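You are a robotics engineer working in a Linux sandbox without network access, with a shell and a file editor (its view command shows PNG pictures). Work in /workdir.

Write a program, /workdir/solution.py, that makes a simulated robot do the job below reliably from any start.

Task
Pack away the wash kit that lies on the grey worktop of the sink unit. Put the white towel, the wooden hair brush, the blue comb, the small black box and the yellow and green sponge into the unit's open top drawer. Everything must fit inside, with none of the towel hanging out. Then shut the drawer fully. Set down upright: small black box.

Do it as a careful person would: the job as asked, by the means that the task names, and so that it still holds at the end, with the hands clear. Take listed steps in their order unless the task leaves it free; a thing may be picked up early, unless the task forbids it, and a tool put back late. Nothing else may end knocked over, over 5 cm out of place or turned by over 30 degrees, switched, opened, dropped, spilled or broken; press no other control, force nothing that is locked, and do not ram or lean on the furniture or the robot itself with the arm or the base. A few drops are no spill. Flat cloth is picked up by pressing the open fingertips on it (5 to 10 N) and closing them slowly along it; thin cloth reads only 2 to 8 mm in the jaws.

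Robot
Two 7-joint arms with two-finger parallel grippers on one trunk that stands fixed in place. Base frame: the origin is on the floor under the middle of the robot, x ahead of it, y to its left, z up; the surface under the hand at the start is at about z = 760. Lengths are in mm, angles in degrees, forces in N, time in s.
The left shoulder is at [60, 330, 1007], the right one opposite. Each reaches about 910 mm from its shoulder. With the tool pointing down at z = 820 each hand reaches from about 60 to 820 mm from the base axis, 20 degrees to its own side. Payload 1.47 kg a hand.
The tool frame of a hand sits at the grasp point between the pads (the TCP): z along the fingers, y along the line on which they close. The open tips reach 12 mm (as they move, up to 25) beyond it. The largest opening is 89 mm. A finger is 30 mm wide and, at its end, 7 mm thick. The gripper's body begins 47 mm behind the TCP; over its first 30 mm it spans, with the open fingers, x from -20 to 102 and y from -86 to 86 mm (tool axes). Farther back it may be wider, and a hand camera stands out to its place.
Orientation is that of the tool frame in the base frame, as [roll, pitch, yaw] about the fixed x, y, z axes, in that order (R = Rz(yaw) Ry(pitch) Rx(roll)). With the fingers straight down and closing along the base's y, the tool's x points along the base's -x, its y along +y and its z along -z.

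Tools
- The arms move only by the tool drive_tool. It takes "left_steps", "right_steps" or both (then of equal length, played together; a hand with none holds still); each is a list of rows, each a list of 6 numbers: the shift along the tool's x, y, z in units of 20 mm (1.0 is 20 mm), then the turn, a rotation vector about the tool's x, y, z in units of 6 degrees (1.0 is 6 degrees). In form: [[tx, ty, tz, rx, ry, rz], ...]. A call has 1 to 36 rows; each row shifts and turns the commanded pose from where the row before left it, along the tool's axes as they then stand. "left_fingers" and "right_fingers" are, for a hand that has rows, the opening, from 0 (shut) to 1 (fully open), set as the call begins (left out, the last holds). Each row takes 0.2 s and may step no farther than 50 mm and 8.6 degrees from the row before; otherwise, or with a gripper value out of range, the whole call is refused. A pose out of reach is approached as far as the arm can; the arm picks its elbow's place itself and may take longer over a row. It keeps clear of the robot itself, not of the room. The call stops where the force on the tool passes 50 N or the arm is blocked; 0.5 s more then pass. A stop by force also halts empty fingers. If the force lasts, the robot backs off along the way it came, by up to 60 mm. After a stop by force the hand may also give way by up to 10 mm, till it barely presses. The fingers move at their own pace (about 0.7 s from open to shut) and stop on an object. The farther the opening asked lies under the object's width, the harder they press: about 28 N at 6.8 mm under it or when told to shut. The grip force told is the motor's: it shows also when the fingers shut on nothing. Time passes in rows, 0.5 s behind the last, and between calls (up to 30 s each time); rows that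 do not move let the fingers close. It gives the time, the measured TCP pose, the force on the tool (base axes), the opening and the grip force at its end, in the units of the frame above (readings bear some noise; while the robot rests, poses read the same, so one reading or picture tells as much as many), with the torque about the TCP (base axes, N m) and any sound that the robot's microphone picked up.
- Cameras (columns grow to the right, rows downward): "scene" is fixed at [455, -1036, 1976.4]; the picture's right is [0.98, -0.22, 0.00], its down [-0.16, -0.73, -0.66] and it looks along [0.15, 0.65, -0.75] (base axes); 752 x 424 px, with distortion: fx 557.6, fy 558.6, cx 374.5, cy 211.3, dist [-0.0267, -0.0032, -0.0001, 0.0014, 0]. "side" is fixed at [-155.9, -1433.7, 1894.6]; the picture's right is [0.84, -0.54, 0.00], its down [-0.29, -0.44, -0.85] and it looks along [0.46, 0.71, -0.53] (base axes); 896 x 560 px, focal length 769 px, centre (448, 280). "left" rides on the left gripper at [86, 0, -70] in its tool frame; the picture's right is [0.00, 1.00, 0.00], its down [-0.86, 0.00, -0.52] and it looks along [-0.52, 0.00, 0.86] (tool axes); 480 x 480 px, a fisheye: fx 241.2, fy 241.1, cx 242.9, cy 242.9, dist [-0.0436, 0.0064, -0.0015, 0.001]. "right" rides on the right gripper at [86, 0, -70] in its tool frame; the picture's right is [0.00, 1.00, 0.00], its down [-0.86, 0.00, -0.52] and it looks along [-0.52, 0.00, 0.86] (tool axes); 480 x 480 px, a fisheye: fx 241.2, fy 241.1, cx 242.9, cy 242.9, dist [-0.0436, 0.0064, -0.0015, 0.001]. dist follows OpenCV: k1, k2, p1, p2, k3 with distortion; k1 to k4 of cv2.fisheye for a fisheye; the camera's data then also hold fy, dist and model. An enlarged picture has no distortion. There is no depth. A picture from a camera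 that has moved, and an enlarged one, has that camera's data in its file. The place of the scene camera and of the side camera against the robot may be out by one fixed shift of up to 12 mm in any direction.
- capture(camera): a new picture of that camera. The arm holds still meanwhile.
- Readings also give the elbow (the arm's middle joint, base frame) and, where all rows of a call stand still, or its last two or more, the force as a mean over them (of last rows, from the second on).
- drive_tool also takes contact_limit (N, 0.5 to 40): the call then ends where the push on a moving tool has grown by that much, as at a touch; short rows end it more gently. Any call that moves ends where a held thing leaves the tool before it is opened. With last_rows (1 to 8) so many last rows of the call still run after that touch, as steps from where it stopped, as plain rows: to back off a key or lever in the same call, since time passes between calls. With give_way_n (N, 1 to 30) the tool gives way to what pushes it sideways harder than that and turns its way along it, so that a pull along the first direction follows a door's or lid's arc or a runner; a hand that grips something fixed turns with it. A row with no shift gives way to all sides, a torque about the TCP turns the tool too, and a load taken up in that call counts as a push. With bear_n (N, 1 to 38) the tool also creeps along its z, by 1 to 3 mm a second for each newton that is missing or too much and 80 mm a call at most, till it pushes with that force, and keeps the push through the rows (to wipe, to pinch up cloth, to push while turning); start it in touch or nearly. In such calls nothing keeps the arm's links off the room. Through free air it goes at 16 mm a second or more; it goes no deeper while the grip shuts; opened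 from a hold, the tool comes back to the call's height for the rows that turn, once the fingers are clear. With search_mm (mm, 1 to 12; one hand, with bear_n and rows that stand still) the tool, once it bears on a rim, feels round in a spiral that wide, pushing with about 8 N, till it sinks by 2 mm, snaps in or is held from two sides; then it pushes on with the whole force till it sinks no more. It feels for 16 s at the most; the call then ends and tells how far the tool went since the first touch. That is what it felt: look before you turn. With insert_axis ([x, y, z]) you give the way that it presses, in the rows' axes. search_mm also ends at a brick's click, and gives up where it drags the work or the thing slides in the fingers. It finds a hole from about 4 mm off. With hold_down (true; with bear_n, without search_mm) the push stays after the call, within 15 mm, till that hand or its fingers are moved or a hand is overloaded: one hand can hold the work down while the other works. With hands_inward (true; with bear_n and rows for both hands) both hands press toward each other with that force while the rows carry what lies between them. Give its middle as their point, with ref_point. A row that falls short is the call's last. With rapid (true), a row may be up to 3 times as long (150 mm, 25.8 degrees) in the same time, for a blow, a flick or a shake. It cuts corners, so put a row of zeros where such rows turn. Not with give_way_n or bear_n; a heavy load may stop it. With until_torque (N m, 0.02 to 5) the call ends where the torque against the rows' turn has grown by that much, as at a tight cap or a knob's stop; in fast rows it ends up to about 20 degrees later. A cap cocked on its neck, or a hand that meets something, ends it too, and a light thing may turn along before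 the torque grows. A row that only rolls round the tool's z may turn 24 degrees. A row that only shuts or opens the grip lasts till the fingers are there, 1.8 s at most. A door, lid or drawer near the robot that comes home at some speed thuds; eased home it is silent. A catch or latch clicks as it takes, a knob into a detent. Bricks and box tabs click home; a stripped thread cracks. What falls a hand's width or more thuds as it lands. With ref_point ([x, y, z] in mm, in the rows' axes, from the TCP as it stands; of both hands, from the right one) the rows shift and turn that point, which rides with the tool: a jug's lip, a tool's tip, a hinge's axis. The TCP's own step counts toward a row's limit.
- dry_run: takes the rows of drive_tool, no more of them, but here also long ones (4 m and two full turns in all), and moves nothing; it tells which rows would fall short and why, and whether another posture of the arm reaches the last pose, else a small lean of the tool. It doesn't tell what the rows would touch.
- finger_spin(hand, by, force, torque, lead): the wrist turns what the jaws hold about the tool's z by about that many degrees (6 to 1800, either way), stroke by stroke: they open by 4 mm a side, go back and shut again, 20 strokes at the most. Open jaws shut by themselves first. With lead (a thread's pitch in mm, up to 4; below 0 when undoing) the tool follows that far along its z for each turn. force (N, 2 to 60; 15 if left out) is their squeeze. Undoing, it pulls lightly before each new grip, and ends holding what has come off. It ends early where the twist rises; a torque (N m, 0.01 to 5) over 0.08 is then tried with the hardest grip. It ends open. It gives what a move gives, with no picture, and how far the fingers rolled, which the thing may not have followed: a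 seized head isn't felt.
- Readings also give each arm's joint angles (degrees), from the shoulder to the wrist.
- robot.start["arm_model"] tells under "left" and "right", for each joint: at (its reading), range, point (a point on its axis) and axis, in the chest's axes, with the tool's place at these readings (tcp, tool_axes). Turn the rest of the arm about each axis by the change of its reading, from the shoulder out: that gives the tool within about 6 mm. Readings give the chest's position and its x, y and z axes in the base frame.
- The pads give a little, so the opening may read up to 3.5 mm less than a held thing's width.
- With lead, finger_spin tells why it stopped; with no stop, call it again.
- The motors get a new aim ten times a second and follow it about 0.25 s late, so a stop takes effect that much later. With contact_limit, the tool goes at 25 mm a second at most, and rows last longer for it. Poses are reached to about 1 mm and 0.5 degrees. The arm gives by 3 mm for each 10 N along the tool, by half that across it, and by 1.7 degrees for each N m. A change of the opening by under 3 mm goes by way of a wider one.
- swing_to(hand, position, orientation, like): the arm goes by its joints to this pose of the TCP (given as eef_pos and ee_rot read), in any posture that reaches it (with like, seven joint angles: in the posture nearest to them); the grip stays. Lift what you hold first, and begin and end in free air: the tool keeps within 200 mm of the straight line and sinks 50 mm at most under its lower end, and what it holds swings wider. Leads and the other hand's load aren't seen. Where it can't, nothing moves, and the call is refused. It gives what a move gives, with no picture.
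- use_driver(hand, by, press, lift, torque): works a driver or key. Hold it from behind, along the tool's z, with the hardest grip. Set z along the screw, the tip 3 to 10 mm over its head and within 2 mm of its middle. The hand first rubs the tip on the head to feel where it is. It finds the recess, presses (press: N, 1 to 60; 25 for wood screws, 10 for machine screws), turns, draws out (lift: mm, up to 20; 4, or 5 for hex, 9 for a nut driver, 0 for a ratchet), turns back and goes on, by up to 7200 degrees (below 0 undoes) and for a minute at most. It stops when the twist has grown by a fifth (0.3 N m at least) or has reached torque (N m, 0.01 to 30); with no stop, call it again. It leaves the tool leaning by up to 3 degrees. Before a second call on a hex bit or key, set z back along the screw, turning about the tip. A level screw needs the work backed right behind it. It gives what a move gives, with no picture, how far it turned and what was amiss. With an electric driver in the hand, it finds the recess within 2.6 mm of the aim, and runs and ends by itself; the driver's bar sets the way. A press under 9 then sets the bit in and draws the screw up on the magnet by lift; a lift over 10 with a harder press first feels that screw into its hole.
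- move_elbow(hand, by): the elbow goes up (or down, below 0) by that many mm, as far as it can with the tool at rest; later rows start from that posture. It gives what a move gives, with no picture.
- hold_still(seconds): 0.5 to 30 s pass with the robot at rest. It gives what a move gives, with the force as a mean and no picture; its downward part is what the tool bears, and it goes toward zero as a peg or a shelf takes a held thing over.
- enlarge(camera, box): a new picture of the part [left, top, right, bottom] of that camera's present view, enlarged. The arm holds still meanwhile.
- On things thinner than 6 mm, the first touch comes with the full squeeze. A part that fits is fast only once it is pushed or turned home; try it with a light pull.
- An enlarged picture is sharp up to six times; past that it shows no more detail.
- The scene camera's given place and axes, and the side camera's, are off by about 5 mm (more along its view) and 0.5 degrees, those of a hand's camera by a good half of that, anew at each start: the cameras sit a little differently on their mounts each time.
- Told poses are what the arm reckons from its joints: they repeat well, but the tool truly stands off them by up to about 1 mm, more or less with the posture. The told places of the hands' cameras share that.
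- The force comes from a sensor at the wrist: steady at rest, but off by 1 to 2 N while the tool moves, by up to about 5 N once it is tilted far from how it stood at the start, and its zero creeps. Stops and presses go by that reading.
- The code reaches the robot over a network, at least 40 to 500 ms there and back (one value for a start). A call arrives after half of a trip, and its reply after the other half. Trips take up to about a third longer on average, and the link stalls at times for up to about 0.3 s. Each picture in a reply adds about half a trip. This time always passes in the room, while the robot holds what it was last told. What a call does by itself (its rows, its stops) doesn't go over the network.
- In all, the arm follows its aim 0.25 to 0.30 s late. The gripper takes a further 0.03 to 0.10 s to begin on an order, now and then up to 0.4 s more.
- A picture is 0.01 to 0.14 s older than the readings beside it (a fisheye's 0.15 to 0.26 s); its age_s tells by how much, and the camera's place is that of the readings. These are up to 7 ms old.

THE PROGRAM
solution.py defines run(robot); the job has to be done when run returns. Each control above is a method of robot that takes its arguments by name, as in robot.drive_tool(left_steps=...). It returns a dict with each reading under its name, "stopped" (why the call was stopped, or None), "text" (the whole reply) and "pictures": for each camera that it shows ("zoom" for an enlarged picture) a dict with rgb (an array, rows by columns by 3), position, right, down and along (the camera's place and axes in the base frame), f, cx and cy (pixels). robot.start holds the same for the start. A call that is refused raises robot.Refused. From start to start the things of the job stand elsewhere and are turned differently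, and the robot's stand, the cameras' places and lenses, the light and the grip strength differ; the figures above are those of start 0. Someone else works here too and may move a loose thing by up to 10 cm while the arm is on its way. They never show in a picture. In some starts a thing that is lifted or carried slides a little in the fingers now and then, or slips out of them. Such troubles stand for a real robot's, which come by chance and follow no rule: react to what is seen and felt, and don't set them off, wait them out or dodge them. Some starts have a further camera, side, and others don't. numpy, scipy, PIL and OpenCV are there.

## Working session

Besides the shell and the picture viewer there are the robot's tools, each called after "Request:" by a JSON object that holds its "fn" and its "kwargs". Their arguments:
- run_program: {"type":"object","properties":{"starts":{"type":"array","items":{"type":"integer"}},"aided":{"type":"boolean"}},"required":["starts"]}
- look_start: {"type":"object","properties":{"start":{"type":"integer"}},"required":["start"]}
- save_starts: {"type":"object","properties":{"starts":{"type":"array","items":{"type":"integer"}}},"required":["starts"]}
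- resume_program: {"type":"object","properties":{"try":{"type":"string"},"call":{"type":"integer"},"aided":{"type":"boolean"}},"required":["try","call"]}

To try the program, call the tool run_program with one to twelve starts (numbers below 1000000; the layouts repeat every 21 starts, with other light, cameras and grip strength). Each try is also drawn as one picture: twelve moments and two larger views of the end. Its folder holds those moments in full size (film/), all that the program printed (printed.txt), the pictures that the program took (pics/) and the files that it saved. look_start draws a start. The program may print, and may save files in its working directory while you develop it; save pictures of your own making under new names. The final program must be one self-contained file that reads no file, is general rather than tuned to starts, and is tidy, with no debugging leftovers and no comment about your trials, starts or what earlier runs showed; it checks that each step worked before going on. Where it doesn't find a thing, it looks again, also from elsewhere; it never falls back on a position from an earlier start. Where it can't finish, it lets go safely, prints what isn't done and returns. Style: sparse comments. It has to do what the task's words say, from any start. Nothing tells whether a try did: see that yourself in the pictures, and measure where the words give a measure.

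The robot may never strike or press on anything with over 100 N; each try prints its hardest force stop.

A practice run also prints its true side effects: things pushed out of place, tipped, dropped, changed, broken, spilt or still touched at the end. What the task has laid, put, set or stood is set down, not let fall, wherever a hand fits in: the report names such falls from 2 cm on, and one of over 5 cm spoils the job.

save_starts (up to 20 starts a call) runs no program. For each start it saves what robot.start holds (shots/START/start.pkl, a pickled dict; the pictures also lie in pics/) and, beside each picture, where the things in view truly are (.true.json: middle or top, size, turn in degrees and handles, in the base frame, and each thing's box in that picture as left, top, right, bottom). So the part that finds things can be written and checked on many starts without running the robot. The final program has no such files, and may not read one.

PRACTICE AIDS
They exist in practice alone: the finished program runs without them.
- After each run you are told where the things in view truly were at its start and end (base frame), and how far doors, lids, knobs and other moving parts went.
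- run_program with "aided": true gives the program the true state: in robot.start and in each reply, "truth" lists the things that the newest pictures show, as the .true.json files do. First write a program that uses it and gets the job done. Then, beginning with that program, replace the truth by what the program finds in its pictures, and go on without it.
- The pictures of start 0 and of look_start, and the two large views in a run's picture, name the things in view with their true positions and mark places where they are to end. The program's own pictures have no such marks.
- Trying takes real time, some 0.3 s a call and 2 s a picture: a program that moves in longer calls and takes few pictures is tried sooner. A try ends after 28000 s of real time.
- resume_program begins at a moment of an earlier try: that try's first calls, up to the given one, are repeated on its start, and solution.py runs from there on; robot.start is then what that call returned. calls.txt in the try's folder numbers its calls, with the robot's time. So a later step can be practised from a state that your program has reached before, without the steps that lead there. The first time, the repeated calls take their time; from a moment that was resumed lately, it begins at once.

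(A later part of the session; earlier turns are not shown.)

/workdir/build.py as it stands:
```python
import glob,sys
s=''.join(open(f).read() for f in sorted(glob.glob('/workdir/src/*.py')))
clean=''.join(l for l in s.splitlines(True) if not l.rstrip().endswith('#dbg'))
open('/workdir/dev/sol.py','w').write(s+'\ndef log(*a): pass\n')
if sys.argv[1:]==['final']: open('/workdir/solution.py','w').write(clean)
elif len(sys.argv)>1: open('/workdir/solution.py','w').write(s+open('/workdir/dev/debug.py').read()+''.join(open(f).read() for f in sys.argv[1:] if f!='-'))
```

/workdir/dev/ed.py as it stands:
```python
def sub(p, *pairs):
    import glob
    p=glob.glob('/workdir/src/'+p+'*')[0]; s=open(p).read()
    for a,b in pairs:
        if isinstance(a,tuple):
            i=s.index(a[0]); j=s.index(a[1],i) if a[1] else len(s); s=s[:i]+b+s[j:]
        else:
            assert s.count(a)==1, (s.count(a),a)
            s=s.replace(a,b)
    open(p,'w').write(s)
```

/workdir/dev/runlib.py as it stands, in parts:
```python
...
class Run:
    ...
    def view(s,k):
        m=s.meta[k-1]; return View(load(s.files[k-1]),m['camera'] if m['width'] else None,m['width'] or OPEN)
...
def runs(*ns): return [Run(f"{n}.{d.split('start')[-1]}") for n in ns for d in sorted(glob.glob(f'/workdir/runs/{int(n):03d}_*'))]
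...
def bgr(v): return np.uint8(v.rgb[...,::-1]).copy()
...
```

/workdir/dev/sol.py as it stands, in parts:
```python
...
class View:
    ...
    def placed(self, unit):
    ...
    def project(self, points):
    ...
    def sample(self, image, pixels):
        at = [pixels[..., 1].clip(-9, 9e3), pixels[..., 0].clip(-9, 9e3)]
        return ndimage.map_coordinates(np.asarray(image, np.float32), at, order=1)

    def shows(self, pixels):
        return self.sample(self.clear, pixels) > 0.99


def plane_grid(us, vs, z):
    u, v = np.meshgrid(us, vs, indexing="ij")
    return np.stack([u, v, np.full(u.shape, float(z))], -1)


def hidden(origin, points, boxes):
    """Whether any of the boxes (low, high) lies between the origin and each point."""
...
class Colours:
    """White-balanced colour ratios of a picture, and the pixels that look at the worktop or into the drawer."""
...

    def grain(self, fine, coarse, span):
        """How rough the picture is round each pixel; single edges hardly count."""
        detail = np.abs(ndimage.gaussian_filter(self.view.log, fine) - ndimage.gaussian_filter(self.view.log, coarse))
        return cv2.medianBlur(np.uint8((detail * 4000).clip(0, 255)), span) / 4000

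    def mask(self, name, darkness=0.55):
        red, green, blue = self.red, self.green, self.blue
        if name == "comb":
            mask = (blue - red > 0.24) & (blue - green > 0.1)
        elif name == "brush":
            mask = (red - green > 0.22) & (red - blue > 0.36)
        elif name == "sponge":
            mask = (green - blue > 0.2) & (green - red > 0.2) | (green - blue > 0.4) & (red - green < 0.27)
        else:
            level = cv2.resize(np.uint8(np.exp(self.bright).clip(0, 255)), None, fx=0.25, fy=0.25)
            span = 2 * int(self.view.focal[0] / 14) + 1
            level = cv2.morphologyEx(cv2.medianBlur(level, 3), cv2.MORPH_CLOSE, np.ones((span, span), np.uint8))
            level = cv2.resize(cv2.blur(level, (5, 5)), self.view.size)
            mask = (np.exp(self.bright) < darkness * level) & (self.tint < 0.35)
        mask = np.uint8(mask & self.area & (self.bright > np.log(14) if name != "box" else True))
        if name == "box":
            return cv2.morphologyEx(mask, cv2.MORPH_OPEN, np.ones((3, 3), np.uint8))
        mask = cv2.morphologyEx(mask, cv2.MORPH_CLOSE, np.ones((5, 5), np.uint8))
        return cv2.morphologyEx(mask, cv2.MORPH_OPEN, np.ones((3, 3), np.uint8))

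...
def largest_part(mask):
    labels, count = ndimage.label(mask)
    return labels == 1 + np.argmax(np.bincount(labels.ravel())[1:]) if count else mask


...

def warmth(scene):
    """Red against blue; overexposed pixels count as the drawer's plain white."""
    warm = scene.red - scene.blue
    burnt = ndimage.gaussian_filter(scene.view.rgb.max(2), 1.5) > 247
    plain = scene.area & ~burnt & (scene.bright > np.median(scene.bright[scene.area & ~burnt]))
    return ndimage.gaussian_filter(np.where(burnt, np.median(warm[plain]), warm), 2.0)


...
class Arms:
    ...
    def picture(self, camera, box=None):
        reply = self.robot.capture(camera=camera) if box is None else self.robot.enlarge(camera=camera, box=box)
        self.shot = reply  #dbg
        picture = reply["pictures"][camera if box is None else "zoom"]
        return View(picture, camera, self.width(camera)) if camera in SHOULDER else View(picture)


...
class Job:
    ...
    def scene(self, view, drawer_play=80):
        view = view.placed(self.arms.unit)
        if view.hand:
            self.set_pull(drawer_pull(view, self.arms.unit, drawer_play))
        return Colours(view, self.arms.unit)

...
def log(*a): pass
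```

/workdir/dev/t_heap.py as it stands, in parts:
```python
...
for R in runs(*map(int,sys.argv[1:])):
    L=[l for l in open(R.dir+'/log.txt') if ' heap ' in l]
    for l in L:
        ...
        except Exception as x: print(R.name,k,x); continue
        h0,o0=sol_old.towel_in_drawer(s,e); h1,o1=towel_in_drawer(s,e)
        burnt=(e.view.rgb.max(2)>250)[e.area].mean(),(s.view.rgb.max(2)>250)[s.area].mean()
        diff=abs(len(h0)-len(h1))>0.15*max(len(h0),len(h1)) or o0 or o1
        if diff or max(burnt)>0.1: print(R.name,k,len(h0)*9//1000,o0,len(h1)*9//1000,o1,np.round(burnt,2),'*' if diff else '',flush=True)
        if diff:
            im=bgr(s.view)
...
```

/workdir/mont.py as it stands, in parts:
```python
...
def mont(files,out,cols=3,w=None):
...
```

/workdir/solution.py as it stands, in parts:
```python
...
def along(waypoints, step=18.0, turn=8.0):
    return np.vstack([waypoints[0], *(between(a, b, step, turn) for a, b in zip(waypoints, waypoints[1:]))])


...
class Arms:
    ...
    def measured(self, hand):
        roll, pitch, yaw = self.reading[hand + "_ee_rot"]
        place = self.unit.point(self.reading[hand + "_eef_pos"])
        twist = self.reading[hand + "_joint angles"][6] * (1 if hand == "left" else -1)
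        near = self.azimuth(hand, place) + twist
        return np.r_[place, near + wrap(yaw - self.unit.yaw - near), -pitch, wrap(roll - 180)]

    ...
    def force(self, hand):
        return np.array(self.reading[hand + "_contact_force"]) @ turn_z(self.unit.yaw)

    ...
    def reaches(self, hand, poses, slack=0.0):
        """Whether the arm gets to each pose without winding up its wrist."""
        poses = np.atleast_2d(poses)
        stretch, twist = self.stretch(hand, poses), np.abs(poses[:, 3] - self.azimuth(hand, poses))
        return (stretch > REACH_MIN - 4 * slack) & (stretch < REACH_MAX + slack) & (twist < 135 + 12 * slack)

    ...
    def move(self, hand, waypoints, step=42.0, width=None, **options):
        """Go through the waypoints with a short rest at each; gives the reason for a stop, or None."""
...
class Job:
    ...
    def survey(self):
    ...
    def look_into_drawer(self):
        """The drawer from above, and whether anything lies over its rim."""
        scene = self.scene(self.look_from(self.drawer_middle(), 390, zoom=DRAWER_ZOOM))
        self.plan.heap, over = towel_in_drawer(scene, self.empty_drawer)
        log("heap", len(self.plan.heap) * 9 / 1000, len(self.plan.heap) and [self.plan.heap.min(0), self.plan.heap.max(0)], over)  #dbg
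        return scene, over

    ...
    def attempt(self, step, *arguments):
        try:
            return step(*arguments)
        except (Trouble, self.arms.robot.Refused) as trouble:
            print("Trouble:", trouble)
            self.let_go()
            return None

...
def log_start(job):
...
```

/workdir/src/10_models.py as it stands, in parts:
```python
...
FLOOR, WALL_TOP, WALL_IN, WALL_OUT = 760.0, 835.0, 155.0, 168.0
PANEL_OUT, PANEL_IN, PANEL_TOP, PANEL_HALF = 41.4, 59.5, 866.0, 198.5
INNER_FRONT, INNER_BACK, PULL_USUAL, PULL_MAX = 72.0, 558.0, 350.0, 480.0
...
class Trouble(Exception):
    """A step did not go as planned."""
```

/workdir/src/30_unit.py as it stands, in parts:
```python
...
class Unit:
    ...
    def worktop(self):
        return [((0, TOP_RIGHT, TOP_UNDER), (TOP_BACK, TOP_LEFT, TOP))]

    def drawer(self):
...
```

View /workdir/pics/m.png

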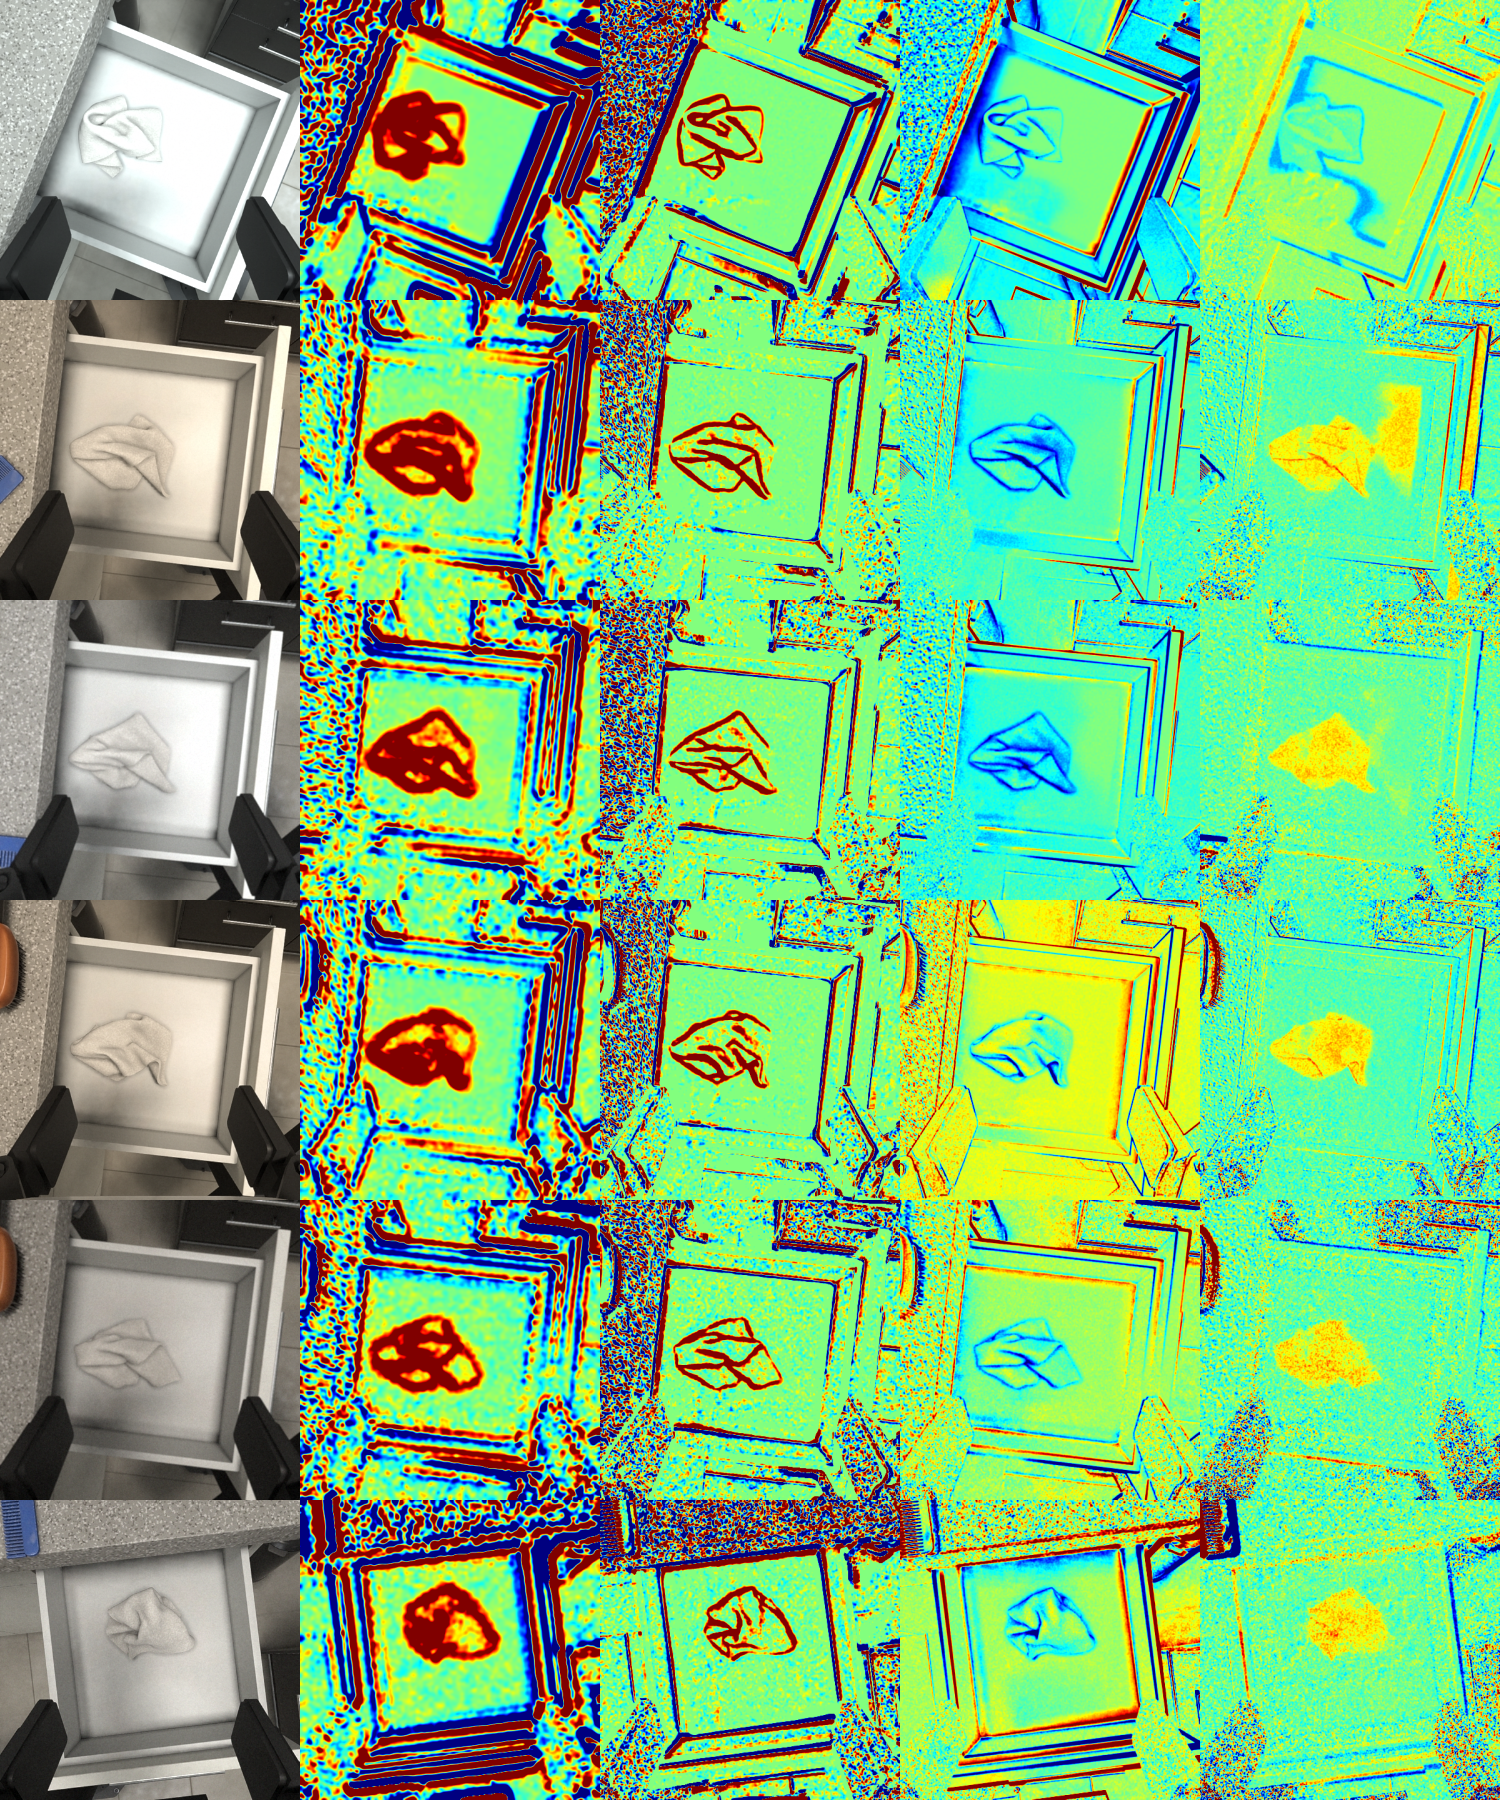

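```bash
cd /workdir/dev; python3 - <<'E'
from ed import sub
sub('45',(("def warmth(scene):",None),'''def cloth_signs(scene):
    """Maps of warm tint (unknown where overexposed), of thin dark creases, and of brightness."""
    light = ndimage.gaussian_filter(scene.view.log, 1.3)
    burnt = ndimage.maximum_filter(ndimage.gaussian_filter(scene.view.rgb.max(2), 1.5), 5) > 246
    return np.where(burnt, np.nan, ndimage.gaussian_filter(scene.red - scene.blue, 2.0)), ndimage.grey_closing(light, 13) - light, light


def towel_in_drawer(scene, empty, cell=3.0):
    """Points of the drawer's floor that the towel covers, and whether it lies over the rim, going by the empty drawer's picture."""
    unit = scene.unit
    front = INNER_FRONT - unit.pull
    warm, creases, light = cloth_signs(empty)
    layers = ((scene, cloth_signs(scene)), (empty, (warm, ndimage.maximum_filter(creases, 9), light)))

    def change(points):
        values, shown = [], True
        for s, maps in layers:
            pixels = s.view.project(points + [unit.pull - s.unit.pull, 0, 0])
            shown = shown & s.view.shows(pixels) & ~hidden(s.view.origin, points, unit.worktop() + unit.drawer())
            values.append(np.array([s.view.sample(layer, pixels) for layer in maps]))
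        return *(values[0] - values[1]), shown

    grid = plane_grid(np.arange(front + 4, 60, cell), np.arange(-WALL_IN + 4, WALL_IN - 3, cell), FLOOR + 2)
    warmer, creased, lighter, shown = change(grid)
    if shown.mean() < 0.2:
        raise Trouble("the drawer is hidden")
    tints = warmer[shown & np.isfinite(warmer)]
    cast, exposure = np.percentile(tints, 25) if len(tints) > 1500 else np.nan, np.median(lighter[shown])
    marks = ndimage.binary_opening(shown & (warmer - cast > 0.018), iterations=2) | shown & (creased > 0.025)
    patch = ndimage.binary_fill_holes(ndimage.binary_closing(np.pad(marks, 4), iterations=4))[4:-4, 4:-4]
    patch = largest_part(ndimage.binary_opening(patch, iterations=2))
    if patch.sum() * cell ** 2 < 600:
        return np.zeros((0, 2)), False
    heap = grid[patch][:, :2]
    us, vs = np.arange(front, -12, cell), np.arange(-WALL_IN, WALL_IN, cell)
    rims = [plane_grid(us, [side * (WALL_OUT - 7), side * (WALL_OUT + 4)], WALL_TOP + 2).swapaxes(0, 1) for side in (-1, 1)]
    rims.append(plane_grid([PANEL_OUT + 9 - unit.pull, PANEL_OUT - 4 - unit.pull], vs, PANEL_TOP + 2))
    over = False
    for top, outside in rims:
        warmer, _, lighter, shown = change(np.array([top, outside]))
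        near = shown[0] & (cKDTree(heap).query(top[:, :2])[0] < 55)
        covered = (warmer[0] - cast > 0.02) | (lighter[0] - exposure < -0.45) | shown[1] & (lighter[1] - exposure > 0.4)
        over |= ndimage.binary_opening(near & covered, np.ones(4)).any()
        log("rim", near.sum(), *[near.any() and ndimage.minimum_filter(np.nan_to_num(x) * near, 4).max() * 100 for x in ((warmer[0] - cast) * 10, exposure - lighter[0], (lighter[1] - exposure) * shown[1])])  #dbg
    return heap, over
'''))
sub('40',(("    def grain(self, fine, coarse, span):","    def mask(self"),""))
E
grep -n "grain" ../src/*.py; cd ..; python3 build.py; cd dev; python3 - <<'E'
s=open('t_heap.py').read()
s=s.replace("h0,o0=sol_old.towel_in_drawer(s,e);","sol_old.Colours.grain; Colours.grain=sol_old.Colours.grain; h0,o0=sol_old.towel_in_drawer(s,e);")
s=s.replace("diff=abs(len(h0)-len(h1))>0.15*max(len(h0),len(h1)) or o0 or o1","diff=abs(len(h0)-len(h1))>0.2*max(len(h0),len(h1)) and k<15 or o0 or o1")
open('t_heap.py','w').write(s)
E
time python3 t_heap.py 20 21 22 23 25 26 27 28 31
```

```text
23.72 9 18 False 18 False [0.01 0.1 ] 
23.78 32 17 False 17 False [0.03 0.12] 
25.110 9 15 False 15 False [0.   0.16] 
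26.119 8 19 False 18 False [0.   0.11] 
26.123 34 37 False 35 False [0.   0.12] 
26.125 8 21 False 20 False [0.16 0.08] 
26.125 9 15 False 16 False [0.16 0.  ] 
26.125 30 15 False 33 False [0.16 0.  ] 
31.23 8 34 True 20 False [0.14 0.07] *
31.23 80 36 True 34 False [0.14 0.02] *
31.23 82 36 True 36 False [0.14 0.06] *
31.23 84 30 False 37 False [0.14 0.11] 
31.24 8 1 False 19 False [0.41 0.3 ] *
31.24 65 41 True 24 False [0.41 0.24] *
31.24 67 5 False 25 False [0.41 0.3 ] 
real	0m33.649s
user	0m52.870s
sys	0m0.437s
```

View /workdir/pics/m.png

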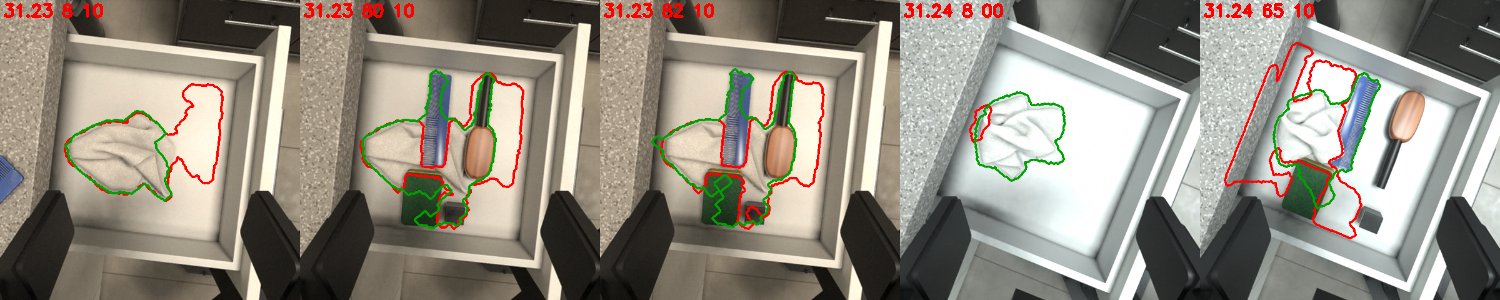

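```bash
cd /workdir; python3 - <<'E'
import sys; sys.path.insert(0,'dev')
from ed import sub
sub('70',('''        stopped = arms.move(hand, [np.r_[min(end[0], home - 15), end[1:]]], step=5, contact_limit=28)
        log("pushed", arms.measured(hand), arms.force(hand), stopped)  #dbg
        if not stopped and end[0] > home:
            stopped = arms.move(hand, [end + [16, 0, 0, 0, 0, 0]], step=2, contact_limit=14)
        clicked = "click" in arms.reading["text"]
''','''        stopped = arms.move(hand, [np.r_[min(end[0], home - 15), end[1:]]], step=5, contact_limit=28)
        log("pushed", arms.measured(hand), arms.force(hand), stopped, "click" in arms.reading["text"])  #dbg
        if not stopped and end[0] > home:
            stopped = arms.move(hand, [end + [16, 0, 0, 0, 0, 0]], step=2, contact_limit=14)
        clicked = "click" in arms.reading["text"]
'''))
E
cat > dev/x_rim.py <<'E'


def run(robot):
    job = Job(robot)
    log_start(job)
    real, first = job.plan.towel_path, [True]
    kind = int(abs(robot.start["left_eef_pos"][0] * 10)) % 3

    def towel_path(hand, pinch, hang):
        path = real(hand, pinch, hang)
        if path and first[0]:
            for k in (kind, kind + 1, kind + 2):
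                place = [(-130, -165), (-130, 160), (-290, 0)][k % 3]
                high, low, end = (np.r_[place, z, path[3][3:]] for z in (path[2][2], 960, 905))
                if job.arms.reaches(hand, along([path[1], high, low, end]), 2).all():
                    log("KIND", k % 3)
                    return [path[0], path[1], high, low, end]
        return path
    carry = job.carry_towel

    def carry_towel(move):
        carry(move)
        first[0] = False
    job.plan.towel_path, job.carry_towel = towel_path, carry_towel
    job.survey()
    print(job.attempt(job.pack_towel))
    job.look_into_drawer()
E
python3 build.py dev/x_rim.py; tail -5 solution.py
```

```text
        first[0] = False
    job.plan.towel_path, job.carry_towel = towel_path, carry_towel
    job.survey()
    print(job.attempt(job.pack_towel))
    job.look_into_drawer()
```

Request:
{"fn": "run_program", "kwargs": {"starts": [23,24,1,33,5,13], "aided": true}}

```text
start 23: the program ran to its end; ended at 137 s after 81 calls; force stops 0; side effects: none; picture: runs/032_start23/film.png
truly, at the start (base frame, mm): white neck towel middle [898.0, 196.0, 913.0], its own corners [[708.0, 151.0, 920.0], [826.0, 22.0, 913.0], [1072.0, 246.0, 920.0], [954.0, 374.0, 913.0]], 100% lying open; top wash unit drawer inside top [581.0, 43.0, 760.0], turned -45.0 degrees; wooden hair brush middle [784.0, 312.0, 928.0], turned -126.0 degrees; comb middle [588.0, 200.0, 912.0], turned 97.0 degrees; sponge middle [703.0, 416.0, 926.0]; small black box middle [539.0, 441.0, 930.0], turned 162.0 degrees; top wash unit drawer middle [535.0, -2.0, 780.0], slid to 350.0 (shut 0.0, open 475.0)
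truly, at the end (base frame, mm): white neck towel middle [621.0, 76.0, 774.0], its own corners [[648.0, 51.0, 780.0], [605.0, 103.0, 769.0], [568.0, 79.0, 762.0], [640.0, -54.0, 763.0]], 47% lying open; top wash unit drawer inside top [581.0, 43.0, 760.0], turned -45.0 degrees; wooden hair brush middle [784.0, 312.0, 928.0], turned -126.0 degrees; comb middle [588.0, 200.0, 912.0], turned 97.0 degrees; sponge middle [703.0, 416.0, 926.0]; small black box middle [539.0, 441.0, 930.0], turned 162.0 degrees; top wash unit drawer middle [535.0, -2.0, 780.0], slid to 349.8 (shut 0.0, open 475.0)
truly, parts that move: top wash unit drawer slides from 0 (shut) to 475 (open) mm: 350 at the start, 349.8 to 350 on the way, 349.8 at the end; second wash unit drawer slides from 0 (shut) to 475 (open) mm: 0 at the start, 0 to 0 on the way, 0 at the end; third wash unit drawer slides from 0 (shut) to 475 (open) mm: 0 at the start, 0 to 0 on the way, 0 at the end
True

start 24: the program ran to its end; ended at 86 s after 41 calls; force stops 0; side effects: none; picture: runs/032_start24/film.png
truly, at the start (base frame, mm): white neck towel middle [596.0, 924.0, 913.0], its own corners [[494.0, 757.0, 920.0], [669.0, 749.0, 913.0], [684.0, 1082.0, 920.0], [510.0, 1089.0, 913.0]], 100% lying open; top wash unit drawer inside top [480.0, 591.0, 760.0], turned 0.0 degrees; wooden hair brush middle [420.0, 842.0, 928.0], turned 77.0 degrees; comb middle [295.0, 888.0, 912.0], turned 93.0 degrees; sponge middle [189.0, 807.0, 926.0]; small black box middle [209.0, 682.0, 930.0], turned 58.0 degrees; top wash unit drawer middle [480.0, 527.0, 780.0], slid to 350.0 (shut 0.0, open 475.0)
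truly, at the end (base frame, mm): white neck towel middle [482.0, 380.0, 804.0], its own corners [[470.0, 274.0, 839.0], [457.0, 368.0, 776.0], [519.0, 446.0, 770.0], [434.0, 361.0, 763.0]], 28% lying open; top wash unit drawer inside top [480.0, 591.0, 760.0], turned 0.0 degrees; wooden hair brush middle [420.0, 842.0, 928.0], turned 77.0 degrees; comb middle [295.0, 888.0, 912.0], turned 93.0 degrees; sponge middle [189.0, 807.0, 926.0]; small black box middle [209.0, 682.0, 930.0], turned 58.0 degrees; top wash unit drawer middle [480.0, 527.0, 780.0], slid to 350.0 (shut 0.0, open 475.0)
truly, parts that move: top wash unit drawer slides from 0 (shut) to 475 (open) mm: 350 at the start, 350 to 350 on the way, 350 at the end; second wash unit drawer slides from 0 (shut) to 475 (open) mm: 0 at the start, 0 to 0 on the way, 0 at the end
True

start 1: the program ran to its end; ended at 141 s after 87 calls; force stops 0; side effects: neck towel on the floor; picture: runs/032_start1/film.png
truly, at the start (base frame, mm): white neck towel middle [898.0, 196.0, 913.0], its own corners [[708.0, 151.0, 920.0], [826.0, 22.0, 913.0], [1072.0, 246.0, 920.0], [954.0, 374.0, 913.0]], 100% lying open; top wash unit drawer inside top [581.0, 43.0, 760.0], turned -45.0 degrees; wooden hair brush middle [808.0, 407.0, 928.0], turned 64.0 degrees; comb middle [555.0, 353.0, 912.0], turned -111.0 degrees; sponge middle [601.0, 177.0, 926.0]; small black box middle [715.0, 483.0, 930.0], turned 0.0 degrees; top wash unit drawer middle [535.0, -2.0, 780.0], slid to 350.0 (shut 0.0, open 475.0)
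truly, at the end (base frame, mm): white neck towel middle [420.0, 160.0, 15.0], its own corners [[441.0, 229.0, 20.0], [365.0, 296.0, 7.0], [535.0, 72.0, 3.0], [394.0, 94.0, 7.0]], 43% lying open; top wash unit drawer inside top [581.0, 43.0, 760.0], turned -45.0 degrees; wooden hair brush middle [808.0, 407.0, 928.0], turned 64.0 degrees; comb middle [555.0, 353.0, 912.0], turned -111.0 degrees; sponge middle [601.0, 177.0, 926.0]; small black box middle [715.0, 483.0, 930.0], turned 0.0 degrees; top wash unit drawer middle [535.0, -2.0, 780.0], slid to 350.0 (shut 0.0, open 475.0)
truly, parts that move: top wash unit drawer slides from 0 (shut) to 475 (open) mm: 350 at the start, 350 to 350 on the way, 350 at the end; tap lever turns from 0 (shut) to 40 (open) degrees: -0 at the start, -0 to -0 on the way, -0 at the end; tap spout turns from 0 (shut) to 60 (open) degrees: 0 at the start, 0 to 0 on the way, 0 at the end; second wash unit drawer slides from 0 (shut) to 475 (open) mm: 0 at the start, 0 to 0 on the way, 0 at the end
False

start 33: the program ran to its end; ended at 113 s after 76 calls; force stops 0; side effects: neck towel on the floor; picture: runs/032_start33/film.png
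truly, at the start (base frame, mm): white neck towel middle [874.0, -496.0, 913.0], its own corners [[707.0, -394.0, 920.0], [699.0, -569.0, 913.0], [1032.0, -584.0, 920.0], [1039.0, -410.0, 913.0]], 100% lying open; top wash unit drawer inside top [541.0, -380.0, 760.0], turned -90.0 degrees; wooden hair brush middle [644.0, -455.0, 928.0], turned 85.0 degrees; comb middle [719.0, -235.0, 912.0], turned -15.0 degrees; sponge middle [669.0, -125.0, 926.0]; small black box middle [883.0, -330.0, 930.0], turned 169.0 degrees; top wash unit drawer middle [477.0, -380.0, 780.0], slid to 350.0 (shut 0.0, open 475.0)
truly, at the end (base frame, mm): white neck towel middle [414.0, -598.0, 11.0], its own corners [[349.0, -677.0, 25.0], [411.0, -520.0, 12.0], [444.0, -678.0, 23.0], [381.0, -706.0, 4.0]], 49% lying open; top wash unit drawer inside top [541.0, -380.0, 760.0], turned -90.0 degrees; wooden hair brush middle [644.0, -455.0, 928.0], turned 85.0 degrees; comb middle [719.0, -235.0, 912.0], turned -15.0 degrees; sponge middle [669.0, -125.0, 926.0]; small black box middle [883.0, -330.0, 930.0], turned 169.0 degrees; top wash unit drawer middle [477.0, -380.0, 780.0], slid to 350.0 (shut 0.0, open 475.0)
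truly, parts that move: top wash unit drawer slides from 0 (shut) to 475 (open) mm: 350 at the start, 350 to 350 on the way, 350 at the end; second wash unit drawer slides from 0 (shut) to 475 (open) mm: 0 at the start, 0 to 0 on the way, 0 at the end
False

start 5: the program ran to its end; ended at 133 s after 78 calls; force stops 0; side effects: neck towel on the floor; picture: runs/032_start5/film.png
truly, at the start (base frame, mm): white neck towel middle [898.0, 196.0, 913.0], its own corners [[708.0, 151.0, 920.0], [826.0, 22.0, 913.0], [1072.0, 246.0, 920.0], [954.0, 374.0, 913.0]], 100% lying open; top wash unit drawer inside top [581.0, 43.0, 760.0], turned -45.0 degrees; wooden hair brush middle [727.0, 25.0, 928.0], turned 139.0 degrees; comb middle [733.0, 324.0, 912.0], turned 173.0 degrees; sponge middle [475.0, 380.0, 927.0]; small black box middle [638.0, 219.0, 930.0], turned -112.0 degrees; top wash unit drawer middle [535.0, -2.0, 780.0], slid to 350.0 (shut 0.0, open 475.0)
truly, at the end (base frame, mm): white neck towel middle [363.0, 182.0, 9.0], its own corners [[367.0, 11.0, 3.0], [226.0, 109.0, 7.0], [437.0, 304.0, 3.0], [336.0, 224.0, 8.0]], 68% lying open; top wash unit drawer inside top [581.0, 43.0, 760.0], turned -45.0 degrees; wooden hair brush middle [727.0, 25.0, 928.0], turned 139.0 degrees; comb middle [733.0, 324.0, 912.0], turned 173.0 degrees; sponge middle [475.0, 380.0, 927.0]; small black box middle [638.0, 219.0, 930.0], turned -112.0 degrees; top wash unit drawer middle [535.0, -2.0, 780.0], slid to 350.0 (shut 0.0, open 475.0)
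truly, parts that move: top wash unit drawer slides from 0 (shut) to 475 (open) mm: 350 at the start, 350 to 350 on the way, 350 at the end; second wash unit drawer slides from 0 (shut) to 475 (open) mm: 0 at the start, 0 to 0 on the way, 0 at the end
False

start 13: the program ran to its end; ended at 78 s after 41 calls; force stops 0; side effects: none; picture: runs/032_start13/film.png
truly, at the start (base frame, mm): white neck towel middle [924.0, -497.0, 913.0], its own corners [[757.0, -394.0, 920.0], [749.0, -569.0, 913.0], [1081.0, -585.0, 920.0], [1089.0, -411.0, 913.0]], 100% lying open; top wash unit drawer inside top [591.0, -380.0, 760.0], turned -90.0 degrees; wooden hair brush middle [688.0, -347.0, 928.0], turned 88.0 degrees; comb middle [819.0, -198.0, 912.0], turned -9.0 degrees; sponge middle [730.0, -71.0, 926.0]; small black box middle [872.0, -366.0, 930.0], turned -140.0 degrees; top wash unit drawer middle [526.0, -380.0, 780.0], slid to 350.0 (shut 0.0, open 475.0)
truly, at the end (base frame, mm): white neck towel middle [523.0, -220.0, 831.0], its own corners [[437.0, -183.0, 787.0], [482.0, -228.0, 785.0], [541.0, -232.0, 776.0], [520.0, -193.0, 765.0]], 25% lying open; top wash unit drawer inside top [591.0, -380.0, 760.0], turned -90.0 degrees; wooden hair brush middle [688.0, -347.0, 928.0], turned 88.0 degrees; comb middle [819.0, -198.0, 912.0], turned -9.0 degrees; sponge middle [730.0, -71.0, 926.0]; small black box middle [872.0, -366.0, 930.0], turned -140.0 degrees; top wash unit drawer middle [526.0, -380.0, 780.0], slid to 350.0 (shut 0.0, open 475.0)
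truly, parts that move: top wash unit drawer slides from 0 (shut) to 475 (open) mm: 350 at the start, 350 to 350 on the way, 350 at the end; second wash unit drawer slides from 0 (shut) to 475 (open) mm: 0 at the start, 0 to 0 on the way, 0 at the end
Trouble: the towel is out of reach
None
```

```bash
cd /workdir/dev; for s in 23 24 13; do grep -E "KIND|rim|heap|pinch|towel" ../runs/032_start$s/log.txt | cut -c1-120; echo; done; cat > /tmp/rim.py <<'E'
from runlib import *
ims=[]
for r in sys.argv[1:]:
    R=Run(r)
    for t in [float(l.split()[0]) for l in open(R.dir+'/log.txt') if ' heap ' in l][:3]:
        k=[k+1 for k,m in enumerate(R.meta) if abs((m['clock'] or 0)-t)<0.06][-1]
        s,e=R.scene(k),Colours(R.view(2).placed(R.unit(5)),R.unit(5)); h,o=towel_in_drawer(s,e); im=bgr(s.view)
        m=np.zeros(im.shape[:2],np.uint8)
        for p in s.view.project(np.c_[h,np.full(len(h),FLOOR+2)]): cv2.circle(m,tuple(np.int32(p).tolist()),3,1,-1)
        cv2.drawContours(im,cv2.findContours(m,cv2.RETR_EXTERNAL,cv2.CHAIN_APPROX_NONE)[0],-1,(0,160,0),1)
        cv2.putText(im,f'{R.name} {k} {o}',(3,16),0,.55,(0,0,255),2); ims.append(im)
mont(ims,'/workdir/pics/m.png',3)
E
PYTHONPATH=.:/tmp:$PYTHONPATH python3 /tmp/rim.py 32.23 32.24 32.13
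```

```text
 24.4 towel patch 55 92
 24.4 KIND 1
 32.0 pinch (282 -85 939 -54 30 0.0) (282 -85 1161 -54 50 0.0)
 32.0 towel patch 62 98
 48.9 pinched (284 -87 942 -54 31 0.0) 52 (0.1 0.9 8.7)
 62.0 towel carried (-129 160 905 -0.0 30 0.0) 48 (-0.1 0.3 0.5) None
 68.2 towel left 0.0
 72.0 rim 0 False False False
 72.0 rim 68 57 20 88
 72.0 rim 0 False False False
 72.0 heap 4.7 ((-197 98) (-77 149)) True
 74.2 pinch (-136 108 784 -82 0.0 0.0) (-136 108 1218 -82 0.0 0.0)
 90.6 pinched (-136 106 792 -82 -0.1 0.1) 160 (-1.3 -0.4 7.1)
105.1 towel carried (-71 0.2 811 -20 35 -0.3) 127 (-0.1 0.1 0.8) None
111.3 towel patch 0.0 False
111.3 towel left 0.0
113.8 rim 0 False False False
113.8 rim 27 0.1 0.8 1.5
113.8 rim 0 False False False
113.8 heap 22 ((-194 -79) (-20 113)) False
135.0 rim 23 0.0 -0.0 8.4
135.0 rim 0 False False False
135.0 rim 0 False False False
135.0 heap 22 ((-89 -115) (52 101)) False
137.2 rim 24 -0.0 0.3 0.1
137.2 rim 0 False False False
137.2 rim 0 False False False
137.2 heap 22 ((-89 -115) (55 101)) False

 27.6 towel patch 61 93
 27.6 KIND 2
 36.3 pinch (272 -76 938 -41 20 0.0) (272 -76 1182 -41 40 0.0)
 36.3 towel patch 66 97
 56.4 pinched (272 -75 941 -41 20 0.4) 52 (0.3 0.7 7.7)
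 72.6 towel carried (-291 -0.3 905 -0.1 30 0.1) 48 (-0.0 0.4 0.7) None
 80.4 towel patch 43 40
 80.4 towel left 0.0
 84.3 rim 0 False False False
 84.3 rim 0 False False False
 84.3 rim 28 0.0 -0.0 20
 84.3 heap 11 ((-276 -64) (-180 86)) False
 84.3 rim 0 False False False
 84.3 rim 0 False False False
 84.3 rim 28 0.0 -0.0 16
 84.3 heap 11 ((-276 -64) (-180 83)) False

 27.0 towel patch 58 97
 27.0 KIND 1
 35.2 pinch (233 -99 939 -10 30 0.0) (233 -99 1204 -10 55 0.0)
 35.2 towel patch 45 82
 52.9 pinched (236 -99 942 -11 31 0.4) 71 (-0.2 -0.3 8.8)
 67.8 towel carried (-132 159 905 0.0 30 0.1) 69 (0.3 0.4 0.2) None
 74.4 towel left 0.0
 77.7 rim 0 False False False
 77.7 rim 49 40 44 48
 77.7 rim 0 False False False
 77.7 heap 3.0 ((-108 107) (-15 149)) True
 77.7 rim 0 False False False
 77.7 rim 49 40 45 48
 77.7 rim 0 False False False
 77.7 heap 3.0 ((-108 113) (-15 149)) True
```

View /workdir/pics/m.png

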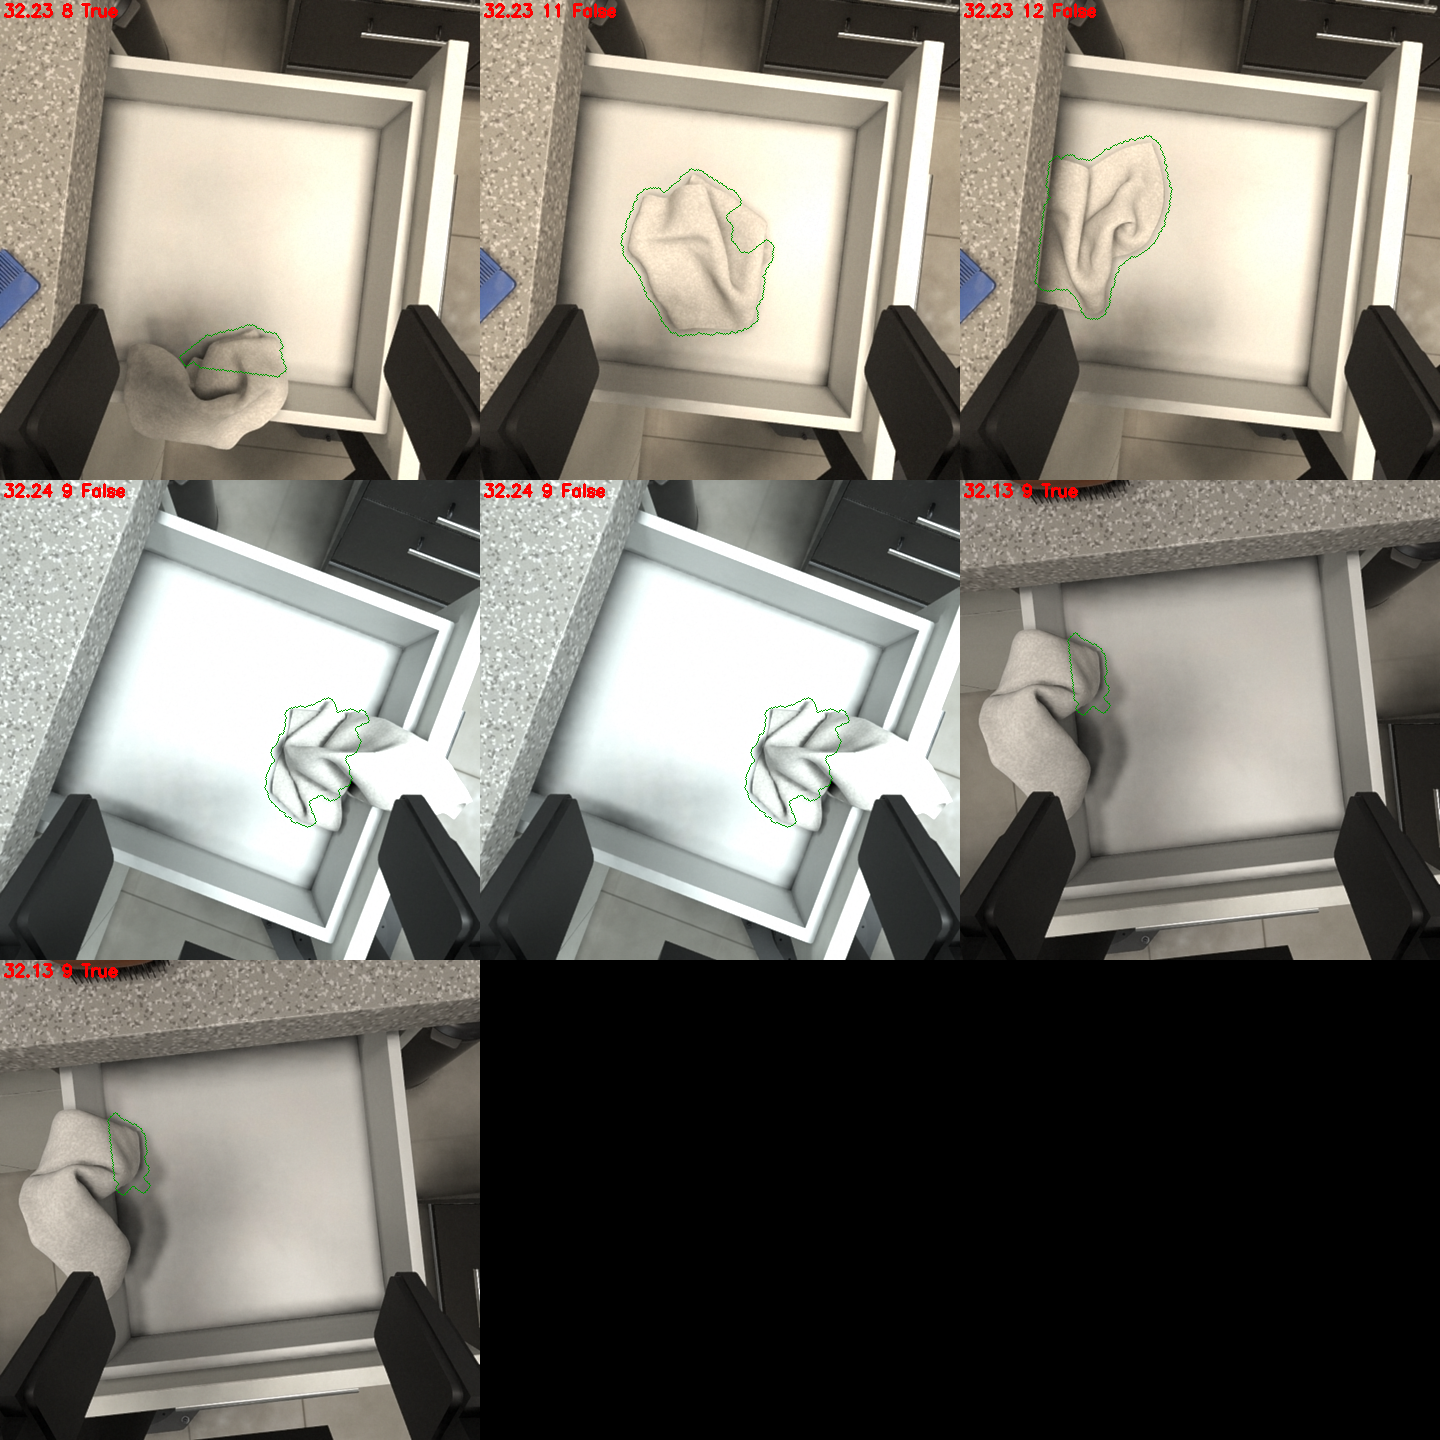

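```bash
cd /workdir/dev; python3 - <<'E'
from ed import sub
sub('45',(("    def change(points):",None),'''    def signs(points):
        values, shown = [], True
        for s, maps in layers:
            pixels = s.view.project(points + [unit.pull - s.unit.pull, 0, 0])
            shown = shown & s.view.shows(pixels) & ~hidden(s.view.origin, points, unit.worktop() + unit.drawer())
            values.append(np.array([s.view.sample(layer, pixels) for layer in maps]))
        return *values, shown

    grid = plane_grid(np.arange(front + 4, 60, cell), np.arange(-WALL_IN + 4, WALL_IN - 3, cell), FLOOR + 2)
    now, before, shown = signs(grid)
    if shown.mean() < 0.2:
        raise Trouble("the drawer is hidden")
    warmer, creased, _ = now - before
    tints = warmer[shown & np.isfinite(warmer)]
    cast = np.percentile(tints, 25) if len(tints) > 1500 else np.nan
    marks = ndimage.binary_opening(shown & (warmer - cast > 0.018), iterations=2) | shown & (creased > 0.025)
    patch = ndimage.binary_fill_holes(ndimage.binary_closing(np.pad(marks, 4), iterations=4))[4:-4, 4:-4]
    patch = largest_part(ndimage.binary_opening(patch, iterations=2))
    if patch.sum() * cell ** 2 < 600:
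        return np.zeros((0, 2)), False
    heap = grid[patch][:, :2]
    us, vs = np.arange(front, -12, cell), np.arange(-WALL_IN, WALL_IN, cell)
    rims = [plane_grid(us, [side * (WALL_OUT - 6), side * (WALL_OUT + 5)], WALL_TOP + 2).swapaxes(0, 1) for side in (-1, 1)]
    rims.append(plane_grid([PANEL_OUT + 6 - unit.pull, PANEL_OUT - 5 - unit.pull], vs, PANEL_TOP + 2))
    over = False
    for rim in rims:
        (warm, _, light), (was_warm, _, was_light), shown = signs(rim)
        step, was_step = light[0] - light[1], was_light[0] - was_light[1]
        covered = (warm[0] - was_warm[0] - cast > 0.02) | shown[1] & (was_step > 0.12) & (np.abs(step) < 0.3 * was_step)
        near = shown[0] & (cKDTree(heap).query(rim[0, :, :2])[0] < 70)
        over |= ndimage.binary_opening(near & covered, np.ones(5)).any()
        log("rim", near.sum(), (near & covered).sum())  #dbg
    return heap, over
'''))
E
cd ..; python3 build.py; cd dev; python3 - <<'E'
s=open('t_heap.py').read()
s=s.replace("if diff or max(burnt)>0.1:","if diff:")
open('t_heap.py','w').write(s)
E
cat > /tmp/rim2.py <<'E'
import sol
from runlib import *
out=[]
sol.log=lambda *a: out.append(a) if a[0]=='rim' else 0
for R in runs(*map(int,sys.argv[1:])):
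    for t in sorted({float(l.split()[0]) for l in open(R.dir+'/log.txt') if ' heap ' in l}):
        ks=[k+1 for k,m in enumerate(R.meta) if abs((m['clock'] or 0)-t)<0.06 and k<len(R.files)]
        if not ks: continue
        k=ks[-1]; out.clear()
        s,e=R.scene(k),Colours(R.view(2).placed(R.unit(5)),R.unit(5)); h,o=towel_in_drawer(s,e)
        if o or any(a[2] for a in out) or len(h)*9<8000: print(R.name,k,len(h)*9//1000,o,[(int(a[1]),int(a[2])) for a in out])
E
grep -n "def log" sol.py; PYTHONPATH=.:/tmp:$PYTHONPATH python3 /tmp/rim2.py 20 21 22 23 25 26 27 28 31 32
```

```text
1897:def log(*a): pass
23.79 38 36 False [(79, 0), (54, 4), (32, 0)]
26.121 27 37 False [(60, 0), (74, 1), (35, 0)]
27.1 96 48 False [(89, 0), (58, 1), (0, 0)]
32.1 11 0 False []
32.1 13 0 False []
32.1 15 0 False []
32.1 17 0 False []
32.1 19 0 False []
32.1 21 0 False []
32.1 24 0 False []
32.13 9 2 True [(0, 0), (51, 46), (0, 0)]
32.23 8 4 True [(0, 0), (74, 41), (0, 0)]
32.24 9 10 False [(0, 0), (0, 0), (33, 3)]
32.33 8 0 False []
32.33 10 0 False []
32.33 12 0 False []
32.33 14 0 False []
32.33 16 0 False []
32.33 18 0 False []
32.33 21 0 False []
32.5 8 0 False []
32.5 10 0 False []
32.5 12 0 False []
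32.5 14 0 False []
32.5 16 0 False []
32.5 18 0 False []
32.5 21 0 False []
```

```bash
cd /workdir/dev; cat > /tmp/r3.py <<'E'
from runlib import *
R=Run('32.24'); s,e=R.scene(9),Colours(R.view(2).placed(R.unit(5)),R.unit(5)); u=s.unit
vs=np.arange(-155,155,6.)
for name,g in (('panel',plane_grid([PANEL_OUT+6-u.pull,PANEL_OUT-5-u.pull],vs,PANEL_TOP+2)),('inner',plane_grid([INNER_FRONT-6-u.pull,INNER_FRONT+5-u.pull],vs,WALL_TOP+2))):
  for x in (s,e):
    p=x.view.project(g); L=x.view.sample(cloth_signs(x)[2],p); print(name,' '.join('%3.0f'%(100*a) if b else '  .' for a,b in zip(L[0]-L[1],x.view.shows(p).all(0))))
E
PYTHONPATH=.:/tmp:$PYTHONPATH python3 /tmp/r3.py
```

```text
panel   .   .   .   .   .   .   .   .  21  21  21  22  22  25  25  22  21  21  20  19   6  -0   .   .   .   .   .   .   .   .   .   .   .   .   .   .   .   .   .   .   .   .   .   .   .   .   .   .   .   .   .   .
panel   .   .   .   .   .   .   .   .   .  15  15  15  17  21  19  18  16  16  16  14  12  26  11   .   .   .   .   .   .   .   .   .   .   .   .   .   .   .   .   .   .   .   .   .   .   .   .   .   .   .   .   .
inner  11  69  63  54  52  51  49  47  45  44  44  44  45  47  49  50  53  20   5   6  36  18   0  -0   .   .   .   .   .   .   .   .   .   .   .   .   .   .   .   .  48  48  47  48  50  51  53  54  55  57  69  64
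inner   9  59  58  48  47  45  42  40  38  37  36  36  36  35  36  35  36  35  35  35  35  35  35  36  36   .   .   .   .   .   .   .   .   .   .   .   .   .   .   .  39  39  40  41  43  45  47  49  50  51  64  54
```

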